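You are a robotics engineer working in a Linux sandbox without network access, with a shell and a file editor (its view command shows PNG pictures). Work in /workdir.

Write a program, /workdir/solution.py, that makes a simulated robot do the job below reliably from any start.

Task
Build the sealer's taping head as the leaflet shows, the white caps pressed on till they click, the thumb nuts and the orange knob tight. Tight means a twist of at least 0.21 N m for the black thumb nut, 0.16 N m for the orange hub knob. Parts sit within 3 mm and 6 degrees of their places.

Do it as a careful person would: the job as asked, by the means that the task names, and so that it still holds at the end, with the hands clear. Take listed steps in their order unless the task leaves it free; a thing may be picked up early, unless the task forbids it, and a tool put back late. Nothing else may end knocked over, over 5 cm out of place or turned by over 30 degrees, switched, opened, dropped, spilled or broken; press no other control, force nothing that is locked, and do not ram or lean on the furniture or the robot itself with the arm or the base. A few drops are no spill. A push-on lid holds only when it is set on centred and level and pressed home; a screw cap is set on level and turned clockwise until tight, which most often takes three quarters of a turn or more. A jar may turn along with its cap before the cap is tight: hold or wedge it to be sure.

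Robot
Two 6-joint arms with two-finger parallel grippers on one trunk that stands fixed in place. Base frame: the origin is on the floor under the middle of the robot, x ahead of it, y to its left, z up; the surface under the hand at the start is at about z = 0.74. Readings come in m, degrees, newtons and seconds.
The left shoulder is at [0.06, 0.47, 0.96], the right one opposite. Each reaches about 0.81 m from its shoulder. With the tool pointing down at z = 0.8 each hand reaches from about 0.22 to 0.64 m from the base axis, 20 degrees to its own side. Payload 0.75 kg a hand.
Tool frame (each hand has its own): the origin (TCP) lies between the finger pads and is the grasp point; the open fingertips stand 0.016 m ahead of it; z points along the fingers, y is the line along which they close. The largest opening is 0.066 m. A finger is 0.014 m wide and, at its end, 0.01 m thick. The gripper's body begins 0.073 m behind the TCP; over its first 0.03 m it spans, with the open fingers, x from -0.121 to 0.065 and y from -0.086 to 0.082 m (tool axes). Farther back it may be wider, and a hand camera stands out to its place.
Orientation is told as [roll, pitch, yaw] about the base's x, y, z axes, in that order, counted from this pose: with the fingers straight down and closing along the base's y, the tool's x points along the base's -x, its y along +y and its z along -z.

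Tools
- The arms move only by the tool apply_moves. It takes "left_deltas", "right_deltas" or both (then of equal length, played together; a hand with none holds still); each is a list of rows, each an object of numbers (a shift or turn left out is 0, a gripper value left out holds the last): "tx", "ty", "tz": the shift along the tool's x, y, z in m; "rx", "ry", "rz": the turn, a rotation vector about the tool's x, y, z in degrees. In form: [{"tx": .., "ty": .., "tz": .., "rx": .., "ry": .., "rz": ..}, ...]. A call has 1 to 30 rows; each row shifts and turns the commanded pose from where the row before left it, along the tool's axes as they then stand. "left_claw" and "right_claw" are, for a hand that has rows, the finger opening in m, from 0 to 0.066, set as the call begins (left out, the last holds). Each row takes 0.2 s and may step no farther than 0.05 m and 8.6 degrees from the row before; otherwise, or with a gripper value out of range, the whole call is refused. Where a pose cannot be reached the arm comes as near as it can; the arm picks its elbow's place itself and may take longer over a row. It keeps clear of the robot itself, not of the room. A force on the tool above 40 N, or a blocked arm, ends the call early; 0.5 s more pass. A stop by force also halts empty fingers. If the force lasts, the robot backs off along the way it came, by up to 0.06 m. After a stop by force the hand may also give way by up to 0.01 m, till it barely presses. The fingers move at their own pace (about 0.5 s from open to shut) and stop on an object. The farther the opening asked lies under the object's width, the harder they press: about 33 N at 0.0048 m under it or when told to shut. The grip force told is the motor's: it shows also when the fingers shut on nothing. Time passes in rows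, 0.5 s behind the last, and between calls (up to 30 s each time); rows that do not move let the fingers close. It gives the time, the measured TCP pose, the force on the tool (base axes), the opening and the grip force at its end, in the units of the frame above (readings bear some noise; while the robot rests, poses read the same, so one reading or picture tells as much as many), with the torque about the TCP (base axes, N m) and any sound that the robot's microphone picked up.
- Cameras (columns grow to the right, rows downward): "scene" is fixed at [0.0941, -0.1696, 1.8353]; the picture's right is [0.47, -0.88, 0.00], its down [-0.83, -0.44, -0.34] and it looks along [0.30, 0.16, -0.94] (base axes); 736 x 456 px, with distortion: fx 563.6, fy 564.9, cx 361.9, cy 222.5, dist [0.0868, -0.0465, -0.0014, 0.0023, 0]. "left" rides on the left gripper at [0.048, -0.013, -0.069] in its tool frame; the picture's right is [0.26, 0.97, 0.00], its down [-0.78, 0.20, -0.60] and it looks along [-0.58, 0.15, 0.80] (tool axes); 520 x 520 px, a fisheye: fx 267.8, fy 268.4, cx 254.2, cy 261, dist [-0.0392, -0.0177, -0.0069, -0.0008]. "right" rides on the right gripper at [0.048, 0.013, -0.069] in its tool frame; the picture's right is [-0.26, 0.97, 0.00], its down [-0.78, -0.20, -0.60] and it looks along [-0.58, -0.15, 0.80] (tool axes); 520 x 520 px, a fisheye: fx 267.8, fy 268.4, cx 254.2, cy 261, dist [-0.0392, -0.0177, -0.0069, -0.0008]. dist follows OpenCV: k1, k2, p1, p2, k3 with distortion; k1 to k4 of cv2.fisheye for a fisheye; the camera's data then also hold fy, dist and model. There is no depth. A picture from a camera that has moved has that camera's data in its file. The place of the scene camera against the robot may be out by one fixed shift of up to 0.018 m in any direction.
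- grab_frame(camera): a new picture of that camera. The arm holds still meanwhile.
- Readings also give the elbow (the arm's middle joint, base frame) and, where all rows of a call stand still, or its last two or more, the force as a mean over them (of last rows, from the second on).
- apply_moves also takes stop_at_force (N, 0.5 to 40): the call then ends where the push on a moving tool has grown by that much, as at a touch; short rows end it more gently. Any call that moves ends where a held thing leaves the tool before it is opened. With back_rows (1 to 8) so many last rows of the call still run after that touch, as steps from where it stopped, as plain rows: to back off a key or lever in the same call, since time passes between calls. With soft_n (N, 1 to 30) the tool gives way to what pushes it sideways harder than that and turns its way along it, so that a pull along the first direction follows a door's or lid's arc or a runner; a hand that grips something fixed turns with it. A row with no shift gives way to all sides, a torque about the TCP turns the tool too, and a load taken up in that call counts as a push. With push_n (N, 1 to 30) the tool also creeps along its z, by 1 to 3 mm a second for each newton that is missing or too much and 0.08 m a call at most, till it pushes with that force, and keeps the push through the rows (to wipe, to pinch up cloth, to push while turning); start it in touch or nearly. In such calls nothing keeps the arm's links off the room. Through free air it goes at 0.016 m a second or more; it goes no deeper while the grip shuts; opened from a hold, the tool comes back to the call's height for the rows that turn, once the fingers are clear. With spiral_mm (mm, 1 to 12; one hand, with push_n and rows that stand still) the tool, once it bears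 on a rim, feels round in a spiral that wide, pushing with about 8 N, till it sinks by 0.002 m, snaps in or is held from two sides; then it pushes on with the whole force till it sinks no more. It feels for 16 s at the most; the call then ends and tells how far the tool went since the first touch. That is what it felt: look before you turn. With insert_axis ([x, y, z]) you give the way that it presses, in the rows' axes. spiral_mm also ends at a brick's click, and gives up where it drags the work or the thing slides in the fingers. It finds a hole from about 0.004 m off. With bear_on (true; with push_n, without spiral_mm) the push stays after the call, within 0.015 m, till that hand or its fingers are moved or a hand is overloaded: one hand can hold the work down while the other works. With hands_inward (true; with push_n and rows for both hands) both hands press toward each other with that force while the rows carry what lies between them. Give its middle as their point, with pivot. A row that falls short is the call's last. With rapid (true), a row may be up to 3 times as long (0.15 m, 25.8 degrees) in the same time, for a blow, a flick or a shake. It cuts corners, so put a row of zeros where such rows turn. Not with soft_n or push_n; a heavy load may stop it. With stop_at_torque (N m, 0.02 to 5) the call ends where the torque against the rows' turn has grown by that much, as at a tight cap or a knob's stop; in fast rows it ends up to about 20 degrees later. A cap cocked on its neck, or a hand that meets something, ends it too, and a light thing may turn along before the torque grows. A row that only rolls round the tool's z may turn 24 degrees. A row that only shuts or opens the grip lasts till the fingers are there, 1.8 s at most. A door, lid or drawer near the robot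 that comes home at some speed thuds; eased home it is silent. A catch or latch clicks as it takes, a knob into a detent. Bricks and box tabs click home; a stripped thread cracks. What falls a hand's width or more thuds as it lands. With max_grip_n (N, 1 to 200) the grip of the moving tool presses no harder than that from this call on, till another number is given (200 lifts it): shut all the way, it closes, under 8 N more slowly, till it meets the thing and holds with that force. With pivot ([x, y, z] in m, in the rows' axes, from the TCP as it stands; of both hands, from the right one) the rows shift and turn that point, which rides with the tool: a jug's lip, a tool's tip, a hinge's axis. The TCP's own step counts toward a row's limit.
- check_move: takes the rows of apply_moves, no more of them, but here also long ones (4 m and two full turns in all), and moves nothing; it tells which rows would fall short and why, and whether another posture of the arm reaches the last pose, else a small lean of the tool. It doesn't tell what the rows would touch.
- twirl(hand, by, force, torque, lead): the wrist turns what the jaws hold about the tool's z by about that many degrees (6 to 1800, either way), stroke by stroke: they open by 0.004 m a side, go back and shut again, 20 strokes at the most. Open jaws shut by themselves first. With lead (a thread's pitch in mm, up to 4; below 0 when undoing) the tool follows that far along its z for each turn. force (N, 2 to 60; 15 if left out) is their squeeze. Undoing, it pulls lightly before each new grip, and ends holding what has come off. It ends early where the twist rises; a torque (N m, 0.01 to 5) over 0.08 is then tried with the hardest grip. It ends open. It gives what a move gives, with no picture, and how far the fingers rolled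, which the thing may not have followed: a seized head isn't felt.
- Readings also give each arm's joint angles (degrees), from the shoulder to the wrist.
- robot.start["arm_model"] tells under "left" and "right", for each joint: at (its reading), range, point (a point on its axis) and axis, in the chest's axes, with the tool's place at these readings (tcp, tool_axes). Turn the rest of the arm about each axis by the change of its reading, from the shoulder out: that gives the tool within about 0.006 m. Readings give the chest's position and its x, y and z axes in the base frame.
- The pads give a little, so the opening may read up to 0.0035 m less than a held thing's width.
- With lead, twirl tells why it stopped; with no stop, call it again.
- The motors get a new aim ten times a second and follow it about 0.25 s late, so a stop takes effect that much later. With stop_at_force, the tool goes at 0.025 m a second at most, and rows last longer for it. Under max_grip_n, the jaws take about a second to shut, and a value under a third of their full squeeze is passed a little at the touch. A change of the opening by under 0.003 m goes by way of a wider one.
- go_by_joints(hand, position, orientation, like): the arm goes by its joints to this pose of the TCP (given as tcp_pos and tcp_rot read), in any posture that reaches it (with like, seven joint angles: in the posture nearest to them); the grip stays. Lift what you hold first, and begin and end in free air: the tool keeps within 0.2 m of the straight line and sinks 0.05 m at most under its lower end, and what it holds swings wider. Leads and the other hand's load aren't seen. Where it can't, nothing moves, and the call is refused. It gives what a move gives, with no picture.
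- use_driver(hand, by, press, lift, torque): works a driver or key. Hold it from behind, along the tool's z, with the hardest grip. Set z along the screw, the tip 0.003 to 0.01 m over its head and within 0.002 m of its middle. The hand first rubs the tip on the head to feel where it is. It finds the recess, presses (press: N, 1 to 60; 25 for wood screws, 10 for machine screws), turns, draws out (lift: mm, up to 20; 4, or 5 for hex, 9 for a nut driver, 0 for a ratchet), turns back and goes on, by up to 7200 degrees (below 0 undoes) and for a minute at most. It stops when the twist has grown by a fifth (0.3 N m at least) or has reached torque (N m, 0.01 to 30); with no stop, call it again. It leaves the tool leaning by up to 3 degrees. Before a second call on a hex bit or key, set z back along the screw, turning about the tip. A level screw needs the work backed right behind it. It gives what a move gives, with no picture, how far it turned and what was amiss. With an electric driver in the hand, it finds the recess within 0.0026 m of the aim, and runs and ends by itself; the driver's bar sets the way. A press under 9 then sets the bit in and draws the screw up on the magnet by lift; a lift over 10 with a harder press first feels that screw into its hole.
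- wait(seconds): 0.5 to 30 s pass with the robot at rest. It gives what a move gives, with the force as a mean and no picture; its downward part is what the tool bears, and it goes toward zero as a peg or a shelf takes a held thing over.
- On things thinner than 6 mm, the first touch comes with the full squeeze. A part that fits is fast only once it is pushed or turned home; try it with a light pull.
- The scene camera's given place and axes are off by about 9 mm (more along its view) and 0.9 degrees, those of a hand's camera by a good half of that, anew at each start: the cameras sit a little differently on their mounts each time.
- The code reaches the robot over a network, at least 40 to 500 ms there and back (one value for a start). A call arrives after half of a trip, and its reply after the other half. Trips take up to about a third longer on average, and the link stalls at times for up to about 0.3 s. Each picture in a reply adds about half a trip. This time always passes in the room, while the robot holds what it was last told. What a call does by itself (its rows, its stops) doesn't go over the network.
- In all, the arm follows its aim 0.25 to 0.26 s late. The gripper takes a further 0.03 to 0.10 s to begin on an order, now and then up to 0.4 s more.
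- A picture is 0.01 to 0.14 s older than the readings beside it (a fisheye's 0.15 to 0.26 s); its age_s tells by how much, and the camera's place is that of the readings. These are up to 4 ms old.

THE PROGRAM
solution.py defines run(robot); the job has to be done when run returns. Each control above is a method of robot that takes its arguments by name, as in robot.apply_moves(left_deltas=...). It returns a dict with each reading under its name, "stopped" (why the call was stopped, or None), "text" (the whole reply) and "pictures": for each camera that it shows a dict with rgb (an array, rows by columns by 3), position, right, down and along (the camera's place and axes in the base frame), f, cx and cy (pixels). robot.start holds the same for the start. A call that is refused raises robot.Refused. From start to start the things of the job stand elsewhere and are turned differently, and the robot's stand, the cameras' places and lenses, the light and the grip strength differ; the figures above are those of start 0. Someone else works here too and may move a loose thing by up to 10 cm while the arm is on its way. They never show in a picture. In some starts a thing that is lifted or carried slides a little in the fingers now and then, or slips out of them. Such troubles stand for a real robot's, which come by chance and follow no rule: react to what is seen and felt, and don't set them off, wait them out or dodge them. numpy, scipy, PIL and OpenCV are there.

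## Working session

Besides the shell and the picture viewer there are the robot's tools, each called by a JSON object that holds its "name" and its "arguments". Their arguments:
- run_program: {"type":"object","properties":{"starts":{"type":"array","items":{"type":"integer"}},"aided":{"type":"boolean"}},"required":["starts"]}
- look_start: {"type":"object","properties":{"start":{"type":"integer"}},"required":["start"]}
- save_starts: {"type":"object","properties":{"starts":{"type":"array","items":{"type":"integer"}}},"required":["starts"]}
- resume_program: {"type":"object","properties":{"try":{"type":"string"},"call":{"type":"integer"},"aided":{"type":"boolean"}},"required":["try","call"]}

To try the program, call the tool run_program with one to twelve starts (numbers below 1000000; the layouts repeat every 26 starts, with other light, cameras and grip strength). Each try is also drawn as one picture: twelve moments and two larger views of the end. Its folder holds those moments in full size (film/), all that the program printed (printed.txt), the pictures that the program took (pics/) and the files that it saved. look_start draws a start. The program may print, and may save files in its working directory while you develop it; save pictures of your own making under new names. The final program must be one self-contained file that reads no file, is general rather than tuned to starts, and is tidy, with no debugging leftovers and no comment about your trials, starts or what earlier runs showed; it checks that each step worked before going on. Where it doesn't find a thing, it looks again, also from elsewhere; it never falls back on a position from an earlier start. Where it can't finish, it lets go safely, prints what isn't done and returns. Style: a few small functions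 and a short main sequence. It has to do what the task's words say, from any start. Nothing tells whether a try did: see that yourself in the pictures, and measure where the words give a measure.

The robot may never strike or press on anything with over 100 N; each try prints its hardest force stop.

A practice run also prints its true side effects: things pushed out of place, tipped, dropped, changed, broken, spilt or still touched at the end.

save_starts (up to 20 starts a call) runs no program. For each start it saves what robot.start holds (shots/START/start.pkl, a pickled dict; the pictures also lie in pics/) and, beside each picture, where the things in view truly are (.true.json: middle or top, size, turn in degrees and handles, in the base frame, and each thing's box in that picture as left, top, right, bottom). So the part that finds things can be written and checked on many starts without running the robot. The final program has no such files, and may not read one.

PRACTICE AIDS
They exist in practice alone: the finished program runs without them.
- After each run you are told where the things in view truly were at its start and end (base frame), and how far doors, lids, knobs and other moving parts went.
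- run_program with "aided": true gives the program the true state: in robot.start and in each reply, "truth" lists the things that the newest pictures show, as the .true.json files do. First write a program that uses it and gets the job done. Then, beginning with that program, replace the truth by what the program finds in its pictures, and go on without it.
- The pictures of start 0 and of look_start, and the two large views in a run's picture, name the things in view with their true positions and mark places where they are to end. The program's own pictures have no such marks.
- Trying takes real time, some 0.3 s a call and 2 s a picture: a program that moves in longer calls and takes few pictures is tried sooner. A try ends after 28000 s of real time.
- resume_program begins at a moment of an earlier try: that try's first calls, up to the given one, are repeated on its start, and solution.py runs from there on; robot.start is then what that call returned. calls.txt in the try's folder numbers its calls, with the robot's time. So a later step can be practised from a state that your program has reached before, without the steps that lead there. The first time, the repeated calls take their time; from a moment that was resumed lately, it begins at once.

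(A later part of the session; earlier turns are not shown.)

```bash
cd /workdir; cat src/a_base.py src/b_parts.py
```

```text
"""Builds the sealer's taping head. Lengths are in mm and angles in degrees throughout."""
from collections import namedtuple

import cv2
import numpy as np
from scipy.optimize import least_squares
from scipy.spatial.transform import Rotation

cv2.setNumThreads(1)


# ---------------------------------------------------------------- poses

def pose(xyz=(0, 0, 0), rot=np.eye(3)):
    T = np.eye(4)
    T[:3, :3], T[:3, 3] = rot, xyz
    return T


def turn(axes, degrees):
    return Rotation.from_euler(axes, degrees, degrees=True).as_matrix()


def spin(vector):
    return Rotation.from_rotvec(vector, degrees=True).as_matrix()


def spin_of(rot):
    return Rotation.from_matrix(rot).as_rotvec(degrees=True)


def inv(T):
    return pose(-T[:3, :3].T @ T[:3, 3], T[:3, :3].T)


def put(T, points):
    return np.asarray(points) @ T[:3, :3].T + T[:3, 3]


def length(v):
    return np.sqrt(np.square(v).sum(-1))


def unit(v):
    return v / np.maximum(length(v), 1e-9)[..., None]


def ramp(x, zero, one):
    return np.clip((x - zero) / (one - zero), 0, 1)


def grid(*ranges):
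    return np.stack(np.meshgrid(*ranges, indexing='ij'), -1).astype(np.float32)


# ---------------------------------------------------------------- shapes

# An upright prism: the rectangle of half sizes hx, hy around (x, y), grown by the radius r.
Solid = namedtuple('Solid', 'colour r z0 z1 x y hx hy yaw', defaults=(0, 0, 0, 0, 0))
FLUSH = ('hole', 'bush', 'core')
CORNERS = np.array([(1, 1), (-1, 1), (-1, -1), (1, -1), (1, 1)])


def outline(solid, step):
    """Points round a prism's cross-section and their outward normals, in the prism's own axes."""
    corners, points, normals = CORNERS * (solid.hx, solid.hy), [], []
    for k in range(4):
        n = int(round(np.pi / 2 * solid.r / step))
        angle = (k + (np.arange(n) + .5) / max(n, 1)) * np.pi / 2
        normals.append(np.c_[np.cos(angle), np.sin(angle)])
        points.append(corners[k] + solid.r * normals[-1])
        n = int(length(corners[k + 1] - corners[k]) / step)
        along = (np.arange(n)[:, None] + .5) / max(n, 1)
        normals.append(np.tile(np.roll([(0, 1), (-1, 0), (0, -1), (1, 0)], -k, 0)[0], (n, 1)))
        points.append(corners[k] * (1 - along) + corners[k + 1] * along + solid.r * normals[-1])
    return np.vstack(points), np.vstack(normals)


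def surface(solid, step=2):
    """Points all over a prism, in its own axes."""
    ring = outline(solid, min(step, solid.r))[0]
    face = grid(*(np.arange(-half, half, step) for half in (solid.hx + solid.r, solid.hy + solid.r))).reshape(-1, 2)
    face = face[length(np.maximum(abs(face) - (solid.hx, solid.hy), 0)) < solid.r]
    levels = np.linspace(solid.z0, solid.z1, int((solid.z1 - solid.z0) / step) + 2)
    return np.vstack([np.c_[points, np.full(len(points), z)]
                      for points, heights in ((ring, levels), (face, levels[[0, -1]])) for z in heights])


class Shape:
    """A rigid body made of prisms, with sample points on its rims and along its rounded sides."""

    def __init__(self, *solids):
        self.solids = solids
        self.frames = np.array([pose((s.x, s.y, 0), turn('z', s.yaw)) for s in solids])
        self.sizes = np.array([(s.r, s.z0, s.z1, s.hx, s.hy) for s in solids], float)
        self.flush = np.array([s.colour in FLUSH for s in solids])
        self.colours = np.array([s.colour for s in solids])
        rims, sides = [], []
        for k, (s, frame) in enumerate(zip(solids, self.frames)):
            points, normals = outline(s, np.clip((s.r + max(s.hx, s.hy)) / 8, 1.2, 4))
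            ones, rot = np.ones(len(points)), frame[:3, :3]
            for z, up in ((s.z1, 1), (s.z0, -1)):
                rims.append(np.c_[put(frame, np.c_[points, z * ones]), normals @ rot.T[:2], up * ones, k * ones])
            for sx, sy in {tuple(c * np.sign((s.hx, s.hy))) for c in CORNERS} if not self.flush[k] else ():
                sides += [(*put(frame, (sx * s.hx, sy * s.hy, z)), *sx * rot[:2, 0], *sy * rot[:2, 1], way, k)
                          for z in np.arange(s.z0 + 1.5, s.z1 - 1, 2) for way in (-1, 1)]
        self.rims, self.sides = np.vstack(rims), np.array(sides).reshape(-1, 9)
        low, high = self.rims[:, :3].min(0), self.rims[:, :3].max(0)
        self.centre, self.radius = (low + high) / 2, length(high - low) / 2
        self.skin = np.vstack([put(frame, surface(s)) for s, frame in zip(solids, self.frames) if s.colour not in FLUSH])
        for s in solids:
            if s.colour == 'hole' and s.r > 10:
                self.skin = self.skin[length(self.skin[:, :2]) > s.r]

    def distance(self, points):
        """How far the points are from the body, below zero inside it."""
        least = np.inf
        for (r, z0, z1, hx, hy), frame in zip(self.sizes[~self.flush], self.frames[~self.flush]):
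            local = put(inv(frame), points)
            across = abs(local[..., :2]) - (hx, hy)
            across = length(np.maximum(across, 0)) + np.minimum(across.max(-1), 0) - r
            along = np.maximum(z0 - local[..., 2], local[..., 2] - z1)
            outside = np.hypot(np.maximum(across, 0), np.maximum(along, 0))
            least = np.minimum(least, outside + np.minimum(np.maximum(across, along), 0))
        return least

    def probes(self, rot):
        """For the body turned by rot: low points just inside its parts of the main colour, and points beside it."""
        points, side, up, owner = np.split(self.rims, (3, 6, 7), 1)
        owner = owner[:, 0].astype(int)
        main, depth = self.colours[owner] == self.colours[0], np.diff(self.sizes[owner, 1:3]) * up * (0, 0, 1)
        inside, outside = (np.vstack([(points + step * side - d)[main] for d in (unit(depth), depth / 3)]) for step in (-2, 5))
        outside = np.vstack([outside, (points - 3 * side + 6 * unit(depth))[main]])
        beside = abs(np.vstack([side[main], side[main], unit(depth)[main]]) @ rot[2]) < .75
        inside, outside = inside @ rot.T, outside[beside & (self.distance(outside) > 3)] @ rot.T
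        if self.colours[0] == 'steel':
            inside = inside[inside[:, 2] > inside[:, 2].max() - 4]
        top = (points @ rot[2]).min() + 66
        return [np.random.default_rng(0).permutation(a[a[:, 2] < top])[:80] for a in (inside, outside)]

    def edges(self, eye):
        """The edge points that face the eye: place, outward normal, prism, and whether it is an outline."""
        points, side, up, owner = np.split(self.rims, (3, 6, 7), 1)
        owner, sight = owner[:, 0].astype(int), eye - points
        face, flank = sight[:, 2] * up[:, 0] > 0, ((sight * side).sum(1) > 0) & ~self.flush[owner]
        normals = unit(np.cross(sight, np.cross((0, 0, 1), side)))
        normals *= np.sign((normals * np.where(face[:, None], side, up * (0, 0, 1))).sum(1))[:, None]
        rims = [a[face | flank] for a in (points, normals, owner, face != flank)]
        centres, first, second, way, owner = np.split(self.sides, (3, 5, 7, 8), 1)
        owner, sight = owner[:, 0].astype(int), eye[:2] - centres[:, :2]
        radius = self.sizes[owner, 0]
        angle = np.arctan2(sight[:, 1], sight[:, 0]) + way[:, 0] * np.arccos(np.minimum(radius / length(sight), 1))
        normals = np.c_[np.cos(angle), np.sin(angle), 0 * angle]
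        keep = (radius < length(sight)) & ((normals[:, :2] * first).sum(1) >= 0) & ((normals[:, :2] * second).sum(1) >= 0)
        sides = [a[keep] for a in (centres + radius[:, None] * normals, normals, owner, keep)]
        return [np.concatenate(pair) for pair in zip(rims, sides)]

    def hides(self, eye, points, owner=-1):
        """Which of the points lie behind or inside the body, seen from the eye."""
        r, z0, z1, hx, hy = self.sizes.T[..., None]
        start = np.einsum('kji,kj->ki', self.frames[:, :3, :3], eye - self.frames[:, :3, 3])[:, None]
        way = (points - eye) @ self.frames[:, :3, :3]
        slab = (np.array([z0 + .3, z1 - .3]) - start[..., 2]) / (way[..., 2] + 1e-9)
        enter, leave = np.maximum(slab.min(0), 0), np.minimum(slab.max(0), 1)
        half, start, way = np.stack([hx, hy], -1), start[..., :2], way[..., :2]
        scaled = way / (half + r[..., None]) ** 2
        nearest = np.clip(-(start * scaled).sum(-1) / ((way * scaled).sum(-1) + 1e-9), enter, leave)
        inside = length(np.maximum(abs(start + nearest[..., None] * way) - half, 0)) < r - .3
        other = np.arange(len(r))[:, None] != owner
        return ((enter < leave) & inside & other)[~self.flush].any(0)


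class Thing:
    """A body of one of the known kinds at a pose in the base frame."""

    def __init__(self, kind, T):
        self.kind, self.T, self.loose, self.support, self.level = kind, T, kind not in FURNITURE, 0, False

    @property
    def shape(self):
        return SHAPES[self.kind]

    @property
    def centre(self):
        return put(self.T, self.shape.centre)


# ---------------------------------------------------------------- the parts, each with z = 0 at its foot

TABLE = 740
POSTS = [(38, 134), (38, -134), (-39, 12)]
AXLES = [(37, 58), (27, 0), (33, -58)]
PIVOTS = [(-15, 100), (-15, -100)]
MAST = (135, -30)
AXLE_AT, BLACK_PIN_AT, BLUE_PIN_AT, LINK_HOLE_AT = 85, -32, 34.5, 103


def roller(colour, radius, height, bore, *more):
    return Shape(Solid(colour, radius, 0, height), Solid('hole', bore, 0, height), *more)


def rubber_roller(colour):
    return Shape(Solid(colour, 24, 1.2, 48.8), Solid('bush', 10.4, 0, 50), Solid('hole', 5.6, 0, 50))


def swing_arm(colour, pin):
    tail = min(pin, 0)
    return Shape(Solid(colour, 8.9, 0, 5.8, (AXLE_AT + tail) / 2, 0, (AXLE_AT - tail) / 2),
                 Solid(colour, 10.9, 0, 55.8), Solid('hole', 5.8, 0, 55.8),
                 Solid('steel', 4.9, 6, 57.6, AXLE_AT), Solid('steel', 2.7, 58, 65.6, AXLE_AT),
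                 Solid('steel', 5.8, 6, 13.8, pin), Solid('steel', 2.9, 14, 28.5, pin))


SHAPES = {
    'plate': Shape(
        Solid('yellow', 8, 12.3, 15.8, 0, 0, 47, 142), Solid('grey', 1, 0, 11.8, 0, 0, 49, 179),
        Solid('grey', 8, 12, 15.8, 102, -30, 46, 14), Solid('steel', 3.8, 16, 91.5, *MAST),
        *(Solid('steel', 3.8, 16, 87.7, *at) for at in POSTS),
        *(Solid('steel', 3.9, 16, 71.6, *at) for at in AXLES),
        *(Solid('steel', 4.9, 16, 71.7, *at) for at in PIVOTS),
        *(Solid('steel', 2.4, 16, 25.4, x, side * y) for x, y in ((-28, 74.5), (-43.5, 99.5)) for side in (1, -1)),
        *(Solid('steel', 2, 16, 20.2, 3, side * 160.5, 6, 13.5) for side in (1, -1))),
    'board': Shape(Solid('wood', .5, 0, 9.5, 0, 0, 164, 99),
                   *(Solid('wood', 2.6, 9.5, 27.5, x, y) for x in (0, 66, 132) for y in (-66, 0, 66) if x or y > 0)),
    'leaflet': Shape(Solid('white', .5, 0, 1, 0, 0, 149.5, 209.5)),
    'rack': Shape(*(Solid('white', 1, 0, 15.3, x, 0, 6, 84) for x in (65, -65)), Solid('white', .5, 0, 4, 0, 0, 60, 11.3)),
    'cover': Shape(
        Solid('yellow', 8, 0, 3.8, 0, 0, 47, 142), Solid('ruddy', 6, 4, 16, 10), Solid('ruddy', 10.9, 16, 33.6, 10),
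        Solid('bush', 1, 3.5, 3.9, -27, -79, 12, 33), *(Solid('hole', 4.6, 0, 3.8, *at) for at in POSTS)),
    'roll': Shape(Solid('brown', 57.9, 0, 48), Solid('core', 40.5, 0, 48), Solid('hole', 37.6, 0, 48)),
    'hub': Shape(Solid('black', 44.9, 0, 3.6), Solid('black', 10.9, 3.6, 65.4), Solid('hole', 4.4, 0, 65.4),
                 *(Solid('black', 2, 3.6, 45.2, *turn('z', a)[:2, 0] * 22, 13, 0, a) for a in (90, 210, 330))),
    'black arm': swing_arm('black', BLACK_PIN_AT),
    'blue arm': swing_arm('blue', BLUE_PIN_AT),
    'link': Shape(Solid('grey', 8.9, 0, 8.8, 0, 0, LINK_HOLE_AT),
                  *(Solid('hole', 4.2, 0, 8.8, side * LINK_HOLE_AT) for side in (1, -1))),
    'red roller': rubber_roller('red'),
    'black roller': rubber_roller('black'),
    'brass roller': roller('brass', 13.8, 53.3, 4.7),
    'white roller': roller('white', 11.9, 53.6, 4.6),
    'knob': Shape(Solid('orange', 17, 7, 19), Solid('orange', 9.4, 0, 7), Solid('hole', 4.3, 0, 19),
                  *(Solid('orange', 6, 7, 18.2, *turn('z', a)[:2, 0] * 13.4) for a in range(0, 360, 60))),
    'nut': Shape(Solid('black', 13.6, 6.5, 15.7), Solid('black', 8.9, 0, 6.5), Solid('hole', 4.2, 0, 15.7)),
    'cap': Shape(Solid('white', 8.9, 0, 12.1), Solid('hole', 3.6, 0, 8)),
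    'tube': roller('steel', 7.9, 59.6, 4.4)}
```

```bash
cd /workdir; cat src/c_view.py src/d_hand.py
```

```text
# ---------------------------------------------------------------- pictures

TABLE_RGB = np.array([96., 116., 100.])


def colour_tables():
    """For each named colour, how well each of 64**3 white-balanced RGB values fits it."""
    rgb = np.indices((64, 64, 64)).reshape(3, -1).T.astype(np.float32) * 4 + 2
    hue, saturation, value = cv2.cvtColor(rgb[None], cv2.COLOR_RGB2HSV)[0].T
    light = rgb.mean(1) + 5
    warmth, greenness = (rgb[:, 0] - rgb[:, 2]) / light, (rgb[:, 1] - rgb[:, ::2].mean(1)) / light
    dark, neutral = ramp(light, 62, 48), ramp(greenness, .12, .08)

    def near(middle, half):
        return ramp(abs((hue - middle + 180) % 360 - 180), half + 5, half)

    tables = {
        'green': ramp(abs(warmth + .02), .16, .1) * (1 - neutral) * (1 - dark),
        'yellow': near(52, 9) * ramp(saturation, .5, .65) * ramp(value, 70, 110),
        'brass': near(50, 16) * ramp(saturation, .4, .52) * ramp(value, 25, 40),
        'red': near(3, 10) * ramp(saturation, .45, .6) * ramp(value, 40, 60),
        'orange': near(21, 6) * ramp(saturation, .58, .7) * ramp(value, 80, 120),
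        'blue': near(222, 15) * ramp(saturation, .2, .35) * ramp(value, 30, 45),
        'wood': near(31, 8) * ramp(saturation, .25, .33) * ramp(saturation, .68, .58) * ramp(value, 60, 85),
        'brown': np.maximum(ramp(warmth, .05, .14) * ramp(light, 150, 125), dark) * ramp(abs(warmth - .2), .45, .35),
        'black': np.maximum(ramp(light, 100, 80) * neutral, dark) * ramp(abs(warmth) * light, 24, 14),
        'white': ramp(light, 70, 110) * ramp(abs(warmth), .42, .3) * neutral,
        'grey': ramp(light, 55, 75) * ramp(abs(warmth), .35, .22) * neutral,
        'steel': 1 + 0 * value, 'hole': 1 + 0 * value}
    return dict(tables, bush=tables['white'], core=tables['wood'], ruddy=np.maximum(tables['red'], tables['orange']))


COLOURS = colour_tables()


class View:
    """A white-balanced picture of a hand's fisheye camera and the camera's pose T."""

    def __init__(self, picture, gain=np.ones(3)):
        self.lens = [np.array(v, np.float32) for v in (
            (picture['f'], picture['fy']), (picture['cx'], picture['cy']), picture['dist'])]
        self.T = pose(1000 * np.array(picture['position']), np.array([picture[k] for k in ('right', 'down', 'along')]).T)
        self.T[:3, :3] = spin(spin_of(self.T[:3, :3]))
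        rgb = np.ascontiguousarray(picture['rgb'])
        hue, saturation, value = cv2.split(cv2.cvtColor(rgb, cv2.COLOR_RGB2HSV))
        table = (hue > 45) & (hue < 100) & (saturation > 20) & (value > 45)
        self.gain = TABLE_RGB / np.median(rgb[table], 0) if table.mean() > .02 else gain
        self.rgb = cv2.GaussianBlur(rgb * self.gain.astype(np.float32), (0, 0), .6)
        self.code = np.minimum(self.rgb / 4, 63).astype(np.int32) @ np.array((4096, 64, 1), np.int32)
        self.lit = np.zeros(rgb.shape[:2], np.uint8)
        self.lit[5:-5, 5:-5] = cv2.circle(self.lit.copy(), tuple(map(int, self.lens[1])), 270, 1, -1)[5:-5, 5:-5]
        self.clear = self.lit

    @property
    def eye(self):
        return self.T[:3, 3]

    def pixels(self, points):
        focus, centre, k = self.lens
        local = ((points - self.eye) @ self.T[:3, :3]).astype(np.float32)
        radius = np.hypot(local[..., 0], local[..., 1]) + 1e-6
        angle = np.minimum(np.arctan2(radius, local[..., 2]), 1.4)
        a2 = angle * angle
        scale = angle * (1 + a2 * (k[0] + a2 * (k[1] + a2 * (k[2] + a2 * k[3])))) / radius
        return local[..., :2] * scale[..., None] * focus + centre

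    def at(self, image, pixels):
        index = np.clip(np.rint(pixels), 0, np.array(image.shape[1::-1]) - 1).astype(np.int32)
        return image[index[..., 1], index[..., 0]]

    def blank(self, bodies, margin):
        """Leaves the convex hulls of these sets of points, and nothing else, out of all measurements."""
        self.clear = self.lit.copy()
        for points in bodies:
            hull = cv2.convexHull(np.rint(self.pixels(points)).astype(np.int32))
            cv2.fillConvexPoly(self.clear, hull, 0)
            cv2.polylines(self.clear, [hull], True, 0, 2 * margin)


# Edge points of a model, and for each the picture's edges across it: their offsets in pixels and strengths.
Trace = namedtuple('Trace', 'points normals scale offsets strengths')


def visible_edges(view, thing, scene):
    """The thing's edge points that no other thing of the scene and no finger hides."""
    eye = put(inv(thing.T), view.eye)
    points, normals, owner, outer = thing.shape.edges(eye)
    seen = ~thing.shape.hides(eye, points, owner)
    points, normals = put(thing.T, points), normals @ thing.T[:3, :3].T
    seen &= view.at(view.clear, view.pixels(points)) > 0
    sight = thing.centre - view.eye
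    for other in scene:
        apart = other.centre - view.eye
        apart = length(apart - sight * np.clip(apart @ sight / (sight @ sight), 0, 1))
        if other is not thing and apart < other.shape.radius + thing.shape.radius:
            back = inv(other.T)
            seen[seen] = ~other.shape.hides(put(back, view.eye), put(back, points[seen]))
    return points[seen], normals[seen], thing.shape.colours[owner[seen]], outer[seen]


def trace(view, points, normals, colours, outer, reach):
    """Looks for the edges of the right colour in the picture, up to reach pixels to both sides of each point."""
    if not len(points):
        return Trace(points, normals, np.ones(0), *np.zeros((2, 0, 2 * reach + 1)))
    pixels = view.pixels(points)
    along = unit(view.pixels(points + .3 * np.cross(unit(points - view.eye), normals)) - pixels)
    across = along[:, ::-1] * np.float32((1, -1))
    scale = ((view.pixels(points + .3 * normals) - pixels) * across).sum(1) / .3
    across *= np.sign(scale)[:, None]
    steps = np.arange(-reach - 2, reach + 3, dtype=np.float32)
    line = pixels[:, None] + steps[:, None] * across[:, None]
    one, two = (cv2.remap(view.rgb, line + side * along[:, None], None, cv2.INTER_LINEAR) for side in (-.7, .7))
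    change = (one + two)[:, 2:] - (one + two)[:, :-2]
    slope, skew = length(change) / 4, length(one - two)[:, 2:-2] / 1.4
    before, peak, after = slope[:, :-2], slope[:, 1:-1], slope[:, 2:]
    offsets = steps[2:-2] + np.clip((after - before) / (2 * (2 * peak - before - after) + 1e-6), -.5, .5)
    strengths = (peak >= before) * (peak > after) * peak ** 2 / (peak ** 2 + 2 * skew ** 2 + 25)
    code, member = view.at(view.code, line), np.empty(line.shape[:2], np.float32)
    for colour in set(colours):
        member[colours == colour] = COLOURS[colour][code[colours == colour]]
    inside, outside = member[:, :-4], member[:, 4:]
    plain, hole = np.isin(colours, ('steel', 'hole'))[:, None], (colours == 'hole')[:, None]
    strengths *= np.where(plain, .7, inside * np.where(outer[:, None], 1 - .7 * outside, .6 * outside))
    strengths *= (~hole | (change[:, 1:-1].sum(-1) > 0)) * view.at(view.clear, line[:, 2:-2])
    return Trace(points, normals, abs(scale), offsets, strengths)


def match(found, expected, blur):
    """For each point the edge that best fits the expected offset: how far it is from that, and its weight."""
    miss = found.offsets - expected[:, None]
    weight = found.strengths / (1 + (miss / blur) ** 2) ** 2
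    rows, best = np.arange(len(miss)), weight.argmax(1)
    return miss[rows, best], weight[rows, best]


def align(look, frame, spread, reach):
    """The rigid motion that brings a model onto its edges in the pictures.

    look(motion, reach) traces the moved model. The motion is about the given frame, whose three shifts and
    three turns are expected to stay within spread. Also gives the motion's six numbers and their information."""
    x, prior = np.zeros(6), np.diag(np.array(spread, float) ** -2)
    motion, information = np.eye(4), prior
    for span in [r for r in (40, 20, 10, 5) if r < reach * 1.4] + [3, 2]:
        found = look(motion, span)
        normals, arms = found.normals @ frame[:3, :3], put(inv(frame), found.points) - x[:3]
        slopes = np.c_[normals, np.radians(np.cross(arms, normals))] * found.scale[:, None]
        step = np.zeros(6)
        for blur in span * np.array((1, .7, .5, .5)):
            miss, weight = match(found, slopes @ step, blur)
            weighted = slopes.T * weight / (1 + blur ** 2 / 2)
            information = weighted @ slopes + prior
            step += np.linalg.solve(information, weighted @ miss - prior @ (x + step))
        x += step
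        motion = frame @ pose(x[:3], spin(x[3:])) @ inv(frame)
    return motion, x, information


def traced(things, views, scene, reach):
    traces = [trace(view, *visible_edges(view, thing, scene), reach) for view in views for thing in things]
    return Trace(*map(np.concatenate, zip(*traces)))


def fit_things(things, views, scene, spread, reach, frame=None):
    """Moves things, as one body, to where the pictures show them; about the first's centre unless a frame is given."""
    starts = [thing.T for thing in things]

    def look(motion, span):
        for thing, start in zip(things, starts):
            thing.T = motion @ start
        return traced(things, views, scene, span)

    motion = align(look, pose(things[0].centre) if frame is None else frame, spread, reach)[0]
    for thing, start in zip(things, starts):
        thing.T = motion @ start


def search_fit(things, views, scene, spread, frame, offsets):
    """Fits things from where they are and from the most promising offsets (in the frame); keeps the best fit."""
    starts = [thing.T for thing in things]

    def shifted(offset):
        for thing, start in zip(things, starts):
            thing.T = frame @ offset @ inv(frame) @ start
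        return things

    fits = []
    for k, offset in enumerate([np.eye(4)] + sorted(offsets, key=lambda o: -support(shifted(o), views, scene, 5)[0])[:3]):
        fit_things(shifted(offset), views, scene, spread, 10, frame)
        fits.append((*support(things, views, scene), .93 if k else 1, [thing.T for thing in things]))
    score, _, _, best = max(fits, key=lambda fit: fit[0] * fit[1] ** .5 * fit[2])
    for thing, T in zip(things, best):
        thing.T = T
    return score


def fit_camera(view, things, scene, spread, reach):
    """Moves the camera to where the things, as the picture shows them, put it."""
    edges = [np.concatenate(part) for part in zip(*(visible_edges(view, thing, scene) for thing in things))]
    start = view.T

    def look(motion, span):
        view.T = inv(motion) @ start
        found = trace(view, *edges, span)
        return found._replace(points=put(motion, found.points), normals=found.normals @ motion[:3, :3].T)

    motion, _, information = align(look, pose(view.eye), spread, reach)
    view.T = inv(motion) @ start
    return information


def support(things, views, scene, reach=2):
    """How well the pictures bear out the things' edges (0 to 1), and how many edge points they show."""
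    found = traced(things, views, scene, reach)
    count = len(found.points)
    return match(found, np.zeros(count), reach)[1].sum() / (count + 5), count


# ---------------------------------------------------------------- the hand, in tool axes

def line(a, b, n):
    return np.linspace(a, b, n, dtype=float)


def cage(*levels):
    """Points on the edges of a tapering box, whose levels are (z, x from, x to, y from, y to)."""
    rings = np.array([[(x0, y0, z), (x1, y0, z), (x1, y1, z), (x0, y1, z)] for z, x0, x1, y0, y1 in levels], float)
    return np.vstack([line(rings, np.roll(rings, 1, 1), 5).reshape(-1, 3), line(rings[1:], rings[:-1], 5).reshape(-1, 3)])


FINGER = [cage((16.3, -1.5, 8.5, 0, 1.5), (-35, -19, 19, 4.5, 23)),
          cage((-35, -19, 19, 4.5, 23), (-42, -22, 27, 5, 25), (-54, -26, 28, 6, 27), (-73, -26, 22, 6, 27))]
FINGER_EDGES = [line((-2.3, .2, 13.9), (-22.6, 5.55, -45), 30), line((8.9, 2.2, 14.2), (18.5, 22, -32.4), 30),
                line((.5, 0, 16.3), (6.5, 0, 16.3), 5)]


def both_fingers(points, gap):
    return [(points + (0, gap / 2, 0)) * (1, side, 1) for side in (1, -1)]


def finger_edges(eye, gap):
    """Points on the outline of the open fingers, with outward normals."""
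    points, normals = [], []
    for edge in FINGER_EDGES:
        for run, inner in zip(both_fingers(edge, gap), both_fingers(np.array((2, 5, -12)), gap)):
            normal = unit(np.cross(run - eye, run[-1] - run[0]))
            points.append(run)
            normals.append(normal * np.sign(((run - inner) * normal).sum(1))[:, None])
    return np.vstack(points), np.vstack(normals)


def true_mount(view, told, gap):
    """The camera's true pose on the tool, found from where it sees the open fingers."""
    view.T, black = told, COLOURS['black'][view.code]
    points, normals = finger_edges(view.eye, gap)
    shift, steps = np.zeros(3), np.indices((11, 11, 11)).reshape(3, -1).T - 5
    for size in (3, 1):
        shifts = shift + size * steps
        inside, outside = (view.at(black, view.pixels(points + side * size * normals - shifts[:, None]))
                           for side in (-.7, .7))
        shift = shifts[np.argsort((outside - inside).mean(1))[:5]].mean(0)
    start = pose(shift) @ told

    def look(motion, span):
        view.T = inv(motion) @ start
        points, normals = finger_edges(view.eye, gap)
        found = trace(view, points, normals, np.full(len(points), 'black'), np.full(len(points), True), span)
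        return found._replace(points=put(motion, points))

    return inv(align(look, pose(start[:3, 3]), (5, 5, 5, .2, .2, .2), 10)[0]) @ start


def blank_hand(view, tool, gap, only_front=False):
    """Masks the fingers in a view; only their front faces hide what is held between them."""
    parts = [part[part[:, 0] > 8] if only_front else part for part in FINGER]
    view.blank([put(tool, points) for part in parts for points in both_fingers(part, gap)], 3)
```

```bash
cd /workdir; cat src/e_kinematics.py src/f_find.py
```

```text
# ---------------------------------------------------------------- the arms' geometry

SHOULDER = {'left': np.array((60., 470, 960)), 'right': np.array((60., -470, 960))}
UPPER_ARM, FOREARM, HAND = np.array((60., 0, 300)), 300, 199.8
DOWN = np.diag((-1., 1, -1))


def poses(places, rots):
    places, rots = np.asarray(places), np.asarray(rots)
    T = np.zeros(np.broadcast_shapes(places.shape[:-1], rots.shape[:-2]) + (4, 4))
    T[..., :3, :3], T[..., :3, 3], T[..., 3, 3] = rots, places, 1
    return T


def about(axis, degrees):
    """Turns about one of the axes 0, 1, 2, for any array of angles."""
    angle, i, j = np.radians(degrees), (axis + 1) % 3, (axis + 2) % 3
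    rots = np.zeros(np.shape(angle) + (3, 3))
    rots[..., axis, axis], rots[..., i, i], rots[..., j, j] = 1, np.cos(angle), np.cos(angle)
    rots[..., j, i], rots[..., i, j] = np.sin(angle), -np.sin(angle)
    return rots


def links_of(side, q):
    """The places and axes of the six joints, and the tool's pose."""
    rot, axes = np.eye(3), []
    for k, axis in enumerate((2, 1, 1, 2, 1, 2)):
        rot = rot @ about(axis, q[..., k])
        axes.append(rot[..., axis])
        if k == 1:
            elbow = SHOULDER[side] + rot @ UPPER_ARM
    wrist = elbow + FOREARM * axes[3]
    places = np.stack(np.broadcast_arrays(SHOULDER[side], SHOULDER[side], elbow, wrist, wrist, wrist), -2)
    return places, np.stack(axes, -2), poses(wrist + HAND * axes[5], rot)


def tool_of(side, q):
    return links_of(side, q)[2]


def joints_of(side, T):
    """The joint angles for tool poses, elbow up."""
    wrist = T[..., :3, 3] - HAND * T[..., :3, 2] - SHOULDER[side]
    upper, crank = length(UPPER_ARM), np.arctan2(UPPER_ARM[0], UPPER_ARM[2])
    bend = np.arccos(np.clip((length(wrist) ** 2 - upper ** 2 - FOREARM ** 2) / (2 * upper * FOREARM), -1, 1))
    lean = np.arctan2(length(wrist[..., :2]), wrist[..., 2])
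    lean = lean - np.arctan2(FOREARM * np.sin(bend), upper + FOREARM * np.cos(bend))
    waist = np.arctan2(wrist[..., 1], wrist[..., 0])
    M = np.swapaxes(about(2, np.degrees(waist)) @ about(1, np.degrees(lean + bend)), -1, -2) @ T[..., :3, :3]
    return np.degrees(np.stack([waist, lean - crank, bend + crank, np.arctan2(M[..., 1, 2], M[..., 0, 2]),
                                np.arccos(np.clip(M[..., 2, 2], -1, 1)), np.arctan2(M[..., 2, 1], -M[..., 2, 0])], -1))


class Model:
    """How an arm's true geometry differs from its readings, learnt from pictures of the base plate.

    The 18 errors are the joints' offsets, the base's shift and turn, and the camera's shift and turn."""
    SPREAD = np.diag((.3, .4, .3, 2.5, 2, 2.2, 1.5, 1.2, 1, .2, .35, .15, .6, .6, .6, .3, .3, .06))
    SPREAD[(0, 7, 6), (3, 3, 4)] = -.78, -2, 6.6

    def __init__(self, side, mount):
        self.side, self.first_mount, self.errors, self.sightings = side, mount, np.zeros(18), []

    @property
    def base(self):
        return pose(SHOULDER[self.side] + self.errors[6:9], spin(self.errors[9:12])) @ pose(-SHOULDER[self.side])

    @property
    def mount(self):
        return self.first_mount @ pose(self.errors[12:15], spin(self.errors[15:]))

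    def tool(self, q):
        return self.base @ tool_of(self.side, q + self.errors[:6])

    def joints(self, T):
        return joints_of(self.side, inv(self.base) @ T) - self.errors[:6]

    def add_sighting(self, q, camera_on_plate, information):
        doubt = np.linalg.inv(information) + np.diag(np.repeat((.3, .05), 3) ** 2)
        self.sightings.append((q, camera_on_plate, np.linalg.cholesky(np.linalg.inv(doubt)).T))

    def misfit(self, scaled_errors, plate_pose):
        self.errors = self.SPREAD @ scaled_errors
        q, cameras, weights = map(np.array, zip(*self.sightings))
        seen, expected = plate_pose @ cameras, self.tool(q) @ self.mount
        miss = np.c_[(seen - expected)[:, :3, 3], spin_of(seen[:, :3, :3] @ np.swapaxes(expected[:, :3, :3], 1, 2))]
        miss = np.einsum('nij,nj->ni', weights, miss)
        return np.r_[scaled_errors, (miss / (1 + length(miss)[:, None] ** 2 / 25) ** .25).ravel()]


def calibrate(models, plate, plate_known=True):
    """Fits the arms' errors, and the plate's place unless that is known, to all sightings."""
    start = plate.T

    def misfit(x):
        plate.T = start if plate_known else start @ pose((*10 * x[:2], 0), turn('z', x[2]))
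        return np.concatenate([x[:3] / 20] + [model.misfit(part, plate.T)
                                              for model, part in zip(models, x[3:].reshape(-1, 18))])

    first = np.concatenate([np.zeros(3)] + [np.linalg.solve(Model.SPREAD, model.errors) for model in models])
    misfit(least_squares(misfit, first, method='lm', max_nfev=8 * len(first), ftol=1e-4).x)


# ---------------------------------------------------------------- finding things

def plate_guesses(view):
    """Poses at which a yellow slab of the plate's size might lie on the table."""
    points = grid(np.arange(100, 750, 8), np.arange(-450, 450, 8), [TABLE + 16])[:, :, 0]
    pixels = view.pixels(points)
    yellow = (COLOURS['yellow'][view.at(view.code, pixels)] - .35) * view.at(view.clear, pixels)
    for yaw in (0, -12, 12, -24, 24):
        local = grid(np.arange(-160, 161, 8), np.arange(-160, 161, 8)) @ turn('z', yaw)[:2, :2]
        score = cv2.filter2D(yellow.astype(np.float32), -1, (abs(local) < (55, 150)).all(-1).astype(np.float32))
        score[(abs(points[..., :2] - (430, 0)) > (160, 220)).any(-1)] = 0
        yield pose(points.reshape(-1, 3)[score.argmax()] - (0, 0, 16), turn('z', yaw))


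def first_sight_of_plate(view):
    """The plate as this view, whose pose is only roughly known, puts it; the view's pose is corrected to match."""
    start, best = view.T, (0, None, view.T)
    for guess in plate_guesses(view):
        view.T, plate = start, Thing('plate', guess)
        fit_things([plate], [view], [], (20, 20, 6, 2, 2, 6), 40)
        fit_things([plate], [view], [], (10, 10, 6, 2, 2, 3), 20)
        level = pose((*plate.T[:2, 3], TABLE), turn('z', spin_of(plate.T[:3, :3])[2]))
        best = max(best, (support([plate], [view], [])[0], level, level @ inv(plate.T) @ start), key=lambda b: b[0])
    view.T = best[2]
    return Thing('plate', best[1]) if best[0] > .3 else None


UPRIGHT, LYING, UPTURNED = (turn('y', angle) for angle in (0, 90, 180))
CYLINDER = [(UPRIGHT, [0]), (LYING, range(0, 180, 12))]
ONE_SIDED = [(UPRIGHT, [0]), (UPTURNED, [0]), (LYING, range(0, 360, 20))]
ANY_YAW = [(UPRIGHT, range(0, 360, 4))]
# For each kind: how many there are, and the ways it can rest with the yaws at which each looks different.
STOCK = {
    'board': (1, ANY_YAW), 'leaflet': (1, [(turn('y', -62), range(-30, 31, 2))]), 'cover': (1, ANY_YAW),
    'roll': (1, [(UPRIGHT, [0])]), 'hub': (1, [(UPRIGHT, range(0, 120, 10))]),
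    'black arm': (1, ANY_YAW), 'blue arm': (1, ANY_YAW),
    'link': (1, [(UPRIGHT, range(0, 180, 2))]), 'rack': (1, []),
    'red roller': (1, CYLINDER), 'black roller': (1, CYLINDER), 'brass roller': (1, CYLINDER), 
    'knob': (1, [(UPRIGHT, range(0, 60, 10)), (UPTURNED, range(0, 60, 10)), (LYING, range(0, 360, 20))]),
    'white roller': (2, CYLINDER), 'nut': (3, ONE_SIDED), 'cap': (2, ONE_SIDED), 'tube': (3, CYLINDER)}
FURNITURE = ('plate', 'board', 'leaflet', 'rack')
LEVELS = np.array((TABLE, TABLE + 10, TABLE + 16))


class Volume:
    """For each cell of a box and each colour, the share of the views that see this colour there."""
    CELL, LOW, HIGH = 3, np.array((190, -790, TABLE + 2)), np.array((860, 790, TABLE + 80))
    CHANNELS = ['green', 'brass', 'red', 'orange', 'blue', 'wood', 'brown', 'black', 'white', 'grey']
    ALIKE = {'yellow': ['brass'], 'steel': ['grey', 'white'], 'grey': ['grey', 'white'], 'white': ['white', 'grey'],
             'bush': ['white', 'grey'], 'core': ['wood'], 'ruddy': ['red', 'orange'], 'hole': []}

    def __init__(self, views, on_table=None):
        self.cells = grid(*(np.arange(a, b, self.CELL) for a, b in zip(self.LOW, self.HIGH)))
        self.shares = np.zeros(self.cells.shape[:3] + (len(self.CHANNELS),), np.uint8)
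        self.unseen = np.zeros(self.cells.shape[:3], np.uint8)
        table = np.stack([COLOURS[c] * 255 for c in self.CHANNELS], 1).astype(np.uint8)
        for k in range(0, len(self.cells), 16):
            cells = self.cells[k:k + 16]
            total, weights = np.zeros(self.shares[k:k + 16].shape, np.float32), np.zeros(cells.shape[:3], np.float32)
            for view in views:
                near = (length(cells[:, :, 0] - view.eye) < 480) & (view.at(view.clear, view.pixels(cells[:, :, 0])) > 0)
                pixels = view.pixels(cells[near])
                weight = view.at(view.clear, pixels) * np.float32(300 / length(cells[near] - view.eye)) ** 2
                weights[near] += weight
                total[near] += table[view.at(view.code, pixels)] * weight[..., None]
            self.shares[k:k + 16] = total / (weights[..., None] + .2)
            self.unseen[k:k + 16] = 255 * .2 / (weights + .2)
        if on_table is None:
            green = cv2.erode(np.uint8(self.shares[:, :, 0, 0] > 150), np.ones((5, 5)))
            on_table = cv2.dilate(cv2.fillConvexPoly(0 * green, cv2.convexHull(cv2.findNonZero(green)), 1), np.ones((3, 3)))
        self.on_table, self.open = on_table, self.shares * cv2.dilate(on_table, np.ones((9, 9)))[..., None, None]

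    def holds(self, thing):
        """Whether the thing is over the table."""
        cell = np.clip((thing.centre - self.LOW)[:2] / self.CELL, 0, np.array(self.on_table.shape) - 1).astype(int)
        return thing.kind == 'leaflet' or self.on_table[tuple(cell)]

    def channels(self, colour):
        return [self.CHANNELS.index(c) for c in self.ALIKE.get(colour, [colour])]

    def explain(self, thing):
        """Takes a thing's own colours out of the cells above and below it."""
        if thing.kind == 'leaflet':
            local = put(inv(thing.T), self.cells[:, :, 0])
            self.open[(abs(local[..., 1]) < 225) & (local[..., 2] < 15)] = 0
        for solid, frame in zip(thing.shape.solids, thing.shape.frames):
            ring = outline(solid._replace(r=solid.r + 3), 2)[0]
            points = put(thing.T @ frame, [(*p, z) for p in ring for z in (solid.z0, solid.z1)])
            hull = cv2.convexHull(np.rint((points - self.LOW)[:, 1::-1] / self.CELL).astype(np.int32))
            under = cv2.fillConvexPoly(0 * self.on_table, hull, 1) > 0
            haze = points[:, 2].max() + (20 if 'grey' in self.ALIKE.get(solid.colour, '') else 200)
            for channel in self.channels(solid.colour):
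                self.open[under, :int((haze - self.LOW[2]) / self.CELL), channel] = 0

    def guesses(self, kind, rest, yaws, count):
        """Scores and poses at which the colours inside a thing of this kind fit and those round it do not."""
        shape, found = SHAPES[kind], []
        channel = self.channels(shape.solids[0].colour)[0]
        fresh, seen = np.pad(self.open[..., channel], 1), np.pad(self.shares[..., channel] + self.unseen, 1, 'edge')

        def share(volume, cells, offsets):
            index = np.clip(cells[:, None] + np.rint(offsets / self.CELL).astype(int) + 1, 1, np.array(volume.shape) - 1)
            return volume[index[..., 0], index[..., 1], index[..., 2]].mean(1) / 255

        lowest = (shape.rims[:, :3] @ rest[2]).min()
        inside, outside = shape.probes(rest)
        first = inside[inside[:, 2].argmax()]
        anchors = np.argwhere(self.open[..., channel] > 110)
        feet = self.LOW[2] + self.CELL * anchors[:, 2] - first[2] + lowest
        anchors = anchors[abs(feet[:, None] - LEVELS[:1 if kind in FURNITURE else 3]).min(1) <= 1.5]
        for yaw in yaws:
            rot, cells = turn('z', yaw), anchors
            for probes, keep in ((8, 300 + 6000 // len(yaws)), (80, 20 + 1000 // len(yaws))):
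                score = share(fresh, cells, (inside[:probes] - first) @ rot.T)
                score -= .8 * share(seen, cells, (outside[:probes] - first) @ rot.T)
                best = np.argsort(-score)[:keep]
                cells, score = cells[best], score[best]
            found += zip(score, poses(self.LOW + self.CELL * cells - rot @ first, rot @ rest))
        found = sorted((f for f in found if f[0] > .15), key=lambda f: -f[0])
        places = np.array([T for _, T in found]).reshape(-1, 4, 4)
        centres, axes = places[:, :3] @ (*shape.centre, 1), places[:, :3, 0 if shape.radius > 55 else 2]
        left, chosen = np.arange(len(found)), []
        while len(left) and len(chosen) < count:
            chosen.append(left[0])
            left = left[(length(centres[left] - centres[left[0]]) > 12) | (axes[left] @ axes[left[0]] < .7)]
        return [found[k] for k in chosen]


def views_of(thing, views, count=5):
    """The views that show the thing largest."""
    points = put(thing.T, thing.shape.rims[::4, :3])
    worth = [view.at(view.clear, view.pixels(points)).mean() / length(thing.centre - view.eye) ** 2 for view in views]
    return [views[k] for k in np.argsort(worth)[::-1][:count] if worth[k] > 0] or views[:1]


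def settle(thing, views, scene):
    """Fits a thing freely, and takes it to rest level on a known surface if that fits the views about as well."""
    lean = min(10, 500 / thing.shape.radius)
    fit_things([thing], views, scene, (5, 5, 5, lean, lean, 8), 10 if thing.shape.radius < 70 else 20)
    free, thing.support, thing.level = thing.T, support([thing], views, scene)[0], False
    axis = free[:3, 2]
    level = np.array((0, 0, np.sign(axis[2]))) if abs(axis[2]) > .7 else unit(axis * (1, 1, 0))
    T = pose(thing.centre, spin(np.degrees(np.cross(axis, level))) @ free[:3, :3]) @ pose(-thing.shape.centre)
    drop = LEVELS - put(T, thing.shape.rims[:, :3])[:, 2].min()
    if abs(drop).min() < 4 and axis @ level > .96 and thing.support > .15:
        thing.T = pose((0, 0, drop[abs(drop).argmin()])) @ T
        fit_things([thing], views, scene, (2, 2, .5, .1, .1, 3), 3)
        flat = support([thing], views, scene)[0]
        thing.level = flat > .88 * thing.support
        thing.T, thing.support = (thing.T, flat) if thing.level else (free, thing.support)


def intrudes(thing, others):
    """Whether the thing reaches into the table or into one of the others."""
    points = put(thing.T, thing.shape.skin[::len(thing.shape.skin) // 150])
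    return points[:, 2].min() < TABLE - 2.5 - thing.shape.radius / 30 or any(
        np.mean(other.shape.distance(put(inv(other.T), points)) < -2) > .06
        or (other.kind == thing.kind and length(other.centre - thing.centre) < 12) for other in others)


def rack_guesses(views, scene):
    """The rack is mostly hidden by the cover, but the link lies across its rails."""
    places = [pose((*put(link.T, (x, y, 0))[:2], TABLE), turn('z', spin_of(link.T[:3, :3])[2] + yaw))
              for link in scene if link.kind == 'link'
              for x in (-10, 0, 10) for y in range(-80, 81, 20) for yaw in (-6, 0, 6)]
    racks = [Thing('rack', T) for T in places]
    return sorted(racks, key=lambda rack: -support([rack], views_of(rack, views, 3), scene, 6)[0])[:6]


def find(kind, count, volume, views, scene):
    """The things of this kind, up to count of them, that the views bear out."""
    queue, tried, found = list(enumerate(rack_guesses(views, scene))) if kind == 'rack' else [], [], []
    for rest in STOCK[kind][1]:
        things = [(score, Thing(kind, T)) for score, T in volume.guesses(kind, *rest, 60 if kind == 'tube' else 6 * count)]
        by_edges = sorted(things, key=lambda entry: -support([entry[1]], views_of(entry[1], views, 3), [], 4)[0])
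        things = dict.fromkeys(thing for pair in zip(things, by_edges) for _, thing in pair)
        queue += zip(range(8 * count), things)
    for rank, thing in sorted(queue, key=lambda entry: entry[0]):
        if rank > 2 * count and sum(thing.support > (.3 if kind in ('board', 'leaflet') else .42) for thing in found) == count:
            break
        seen_in = views_of(thing, views, 5 if thing.shape.radius < 100 else 8)
        settle(thing, seen_in, scene)
        shifts = (0, -7, 7) if .2 < thing.support < .42 and abs(thing.T[2, 2]) < .3 and kind != 'leaflet' else (0,)
        for shift in shifts[1:]:
            tried.append(Thing(kind, thing.T @ pose((0, 0, shift))))
            settle(tried[-1], seen_in, scene)
        tried = [t for t in tried + [thing] if t.support > .22]
        found = []
        for thing in sorted(tried, key=lambda t: -t.support):
            if len(found) < count and volume.holds(thing) and not intrudes(thing, scene + found):
                found.append(thing)
    return found


def take_stock(views, scene, on_table=None):
    """Adds to the scene all that it lacks and the views show; gives the map of the table top."""
    volume = Volume(views, on_table)
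    for thing in scene:
        volume.explain(thing)
    for kind, (count, _) in STOCK.items():
        count -= sum(thing.kind == kind for thing in scene)
        for thing in find(kind, count, volume, views, scene) if count else ():
            scene.append(thing)
            volume.explain(thing)
    return volume.on_table
```

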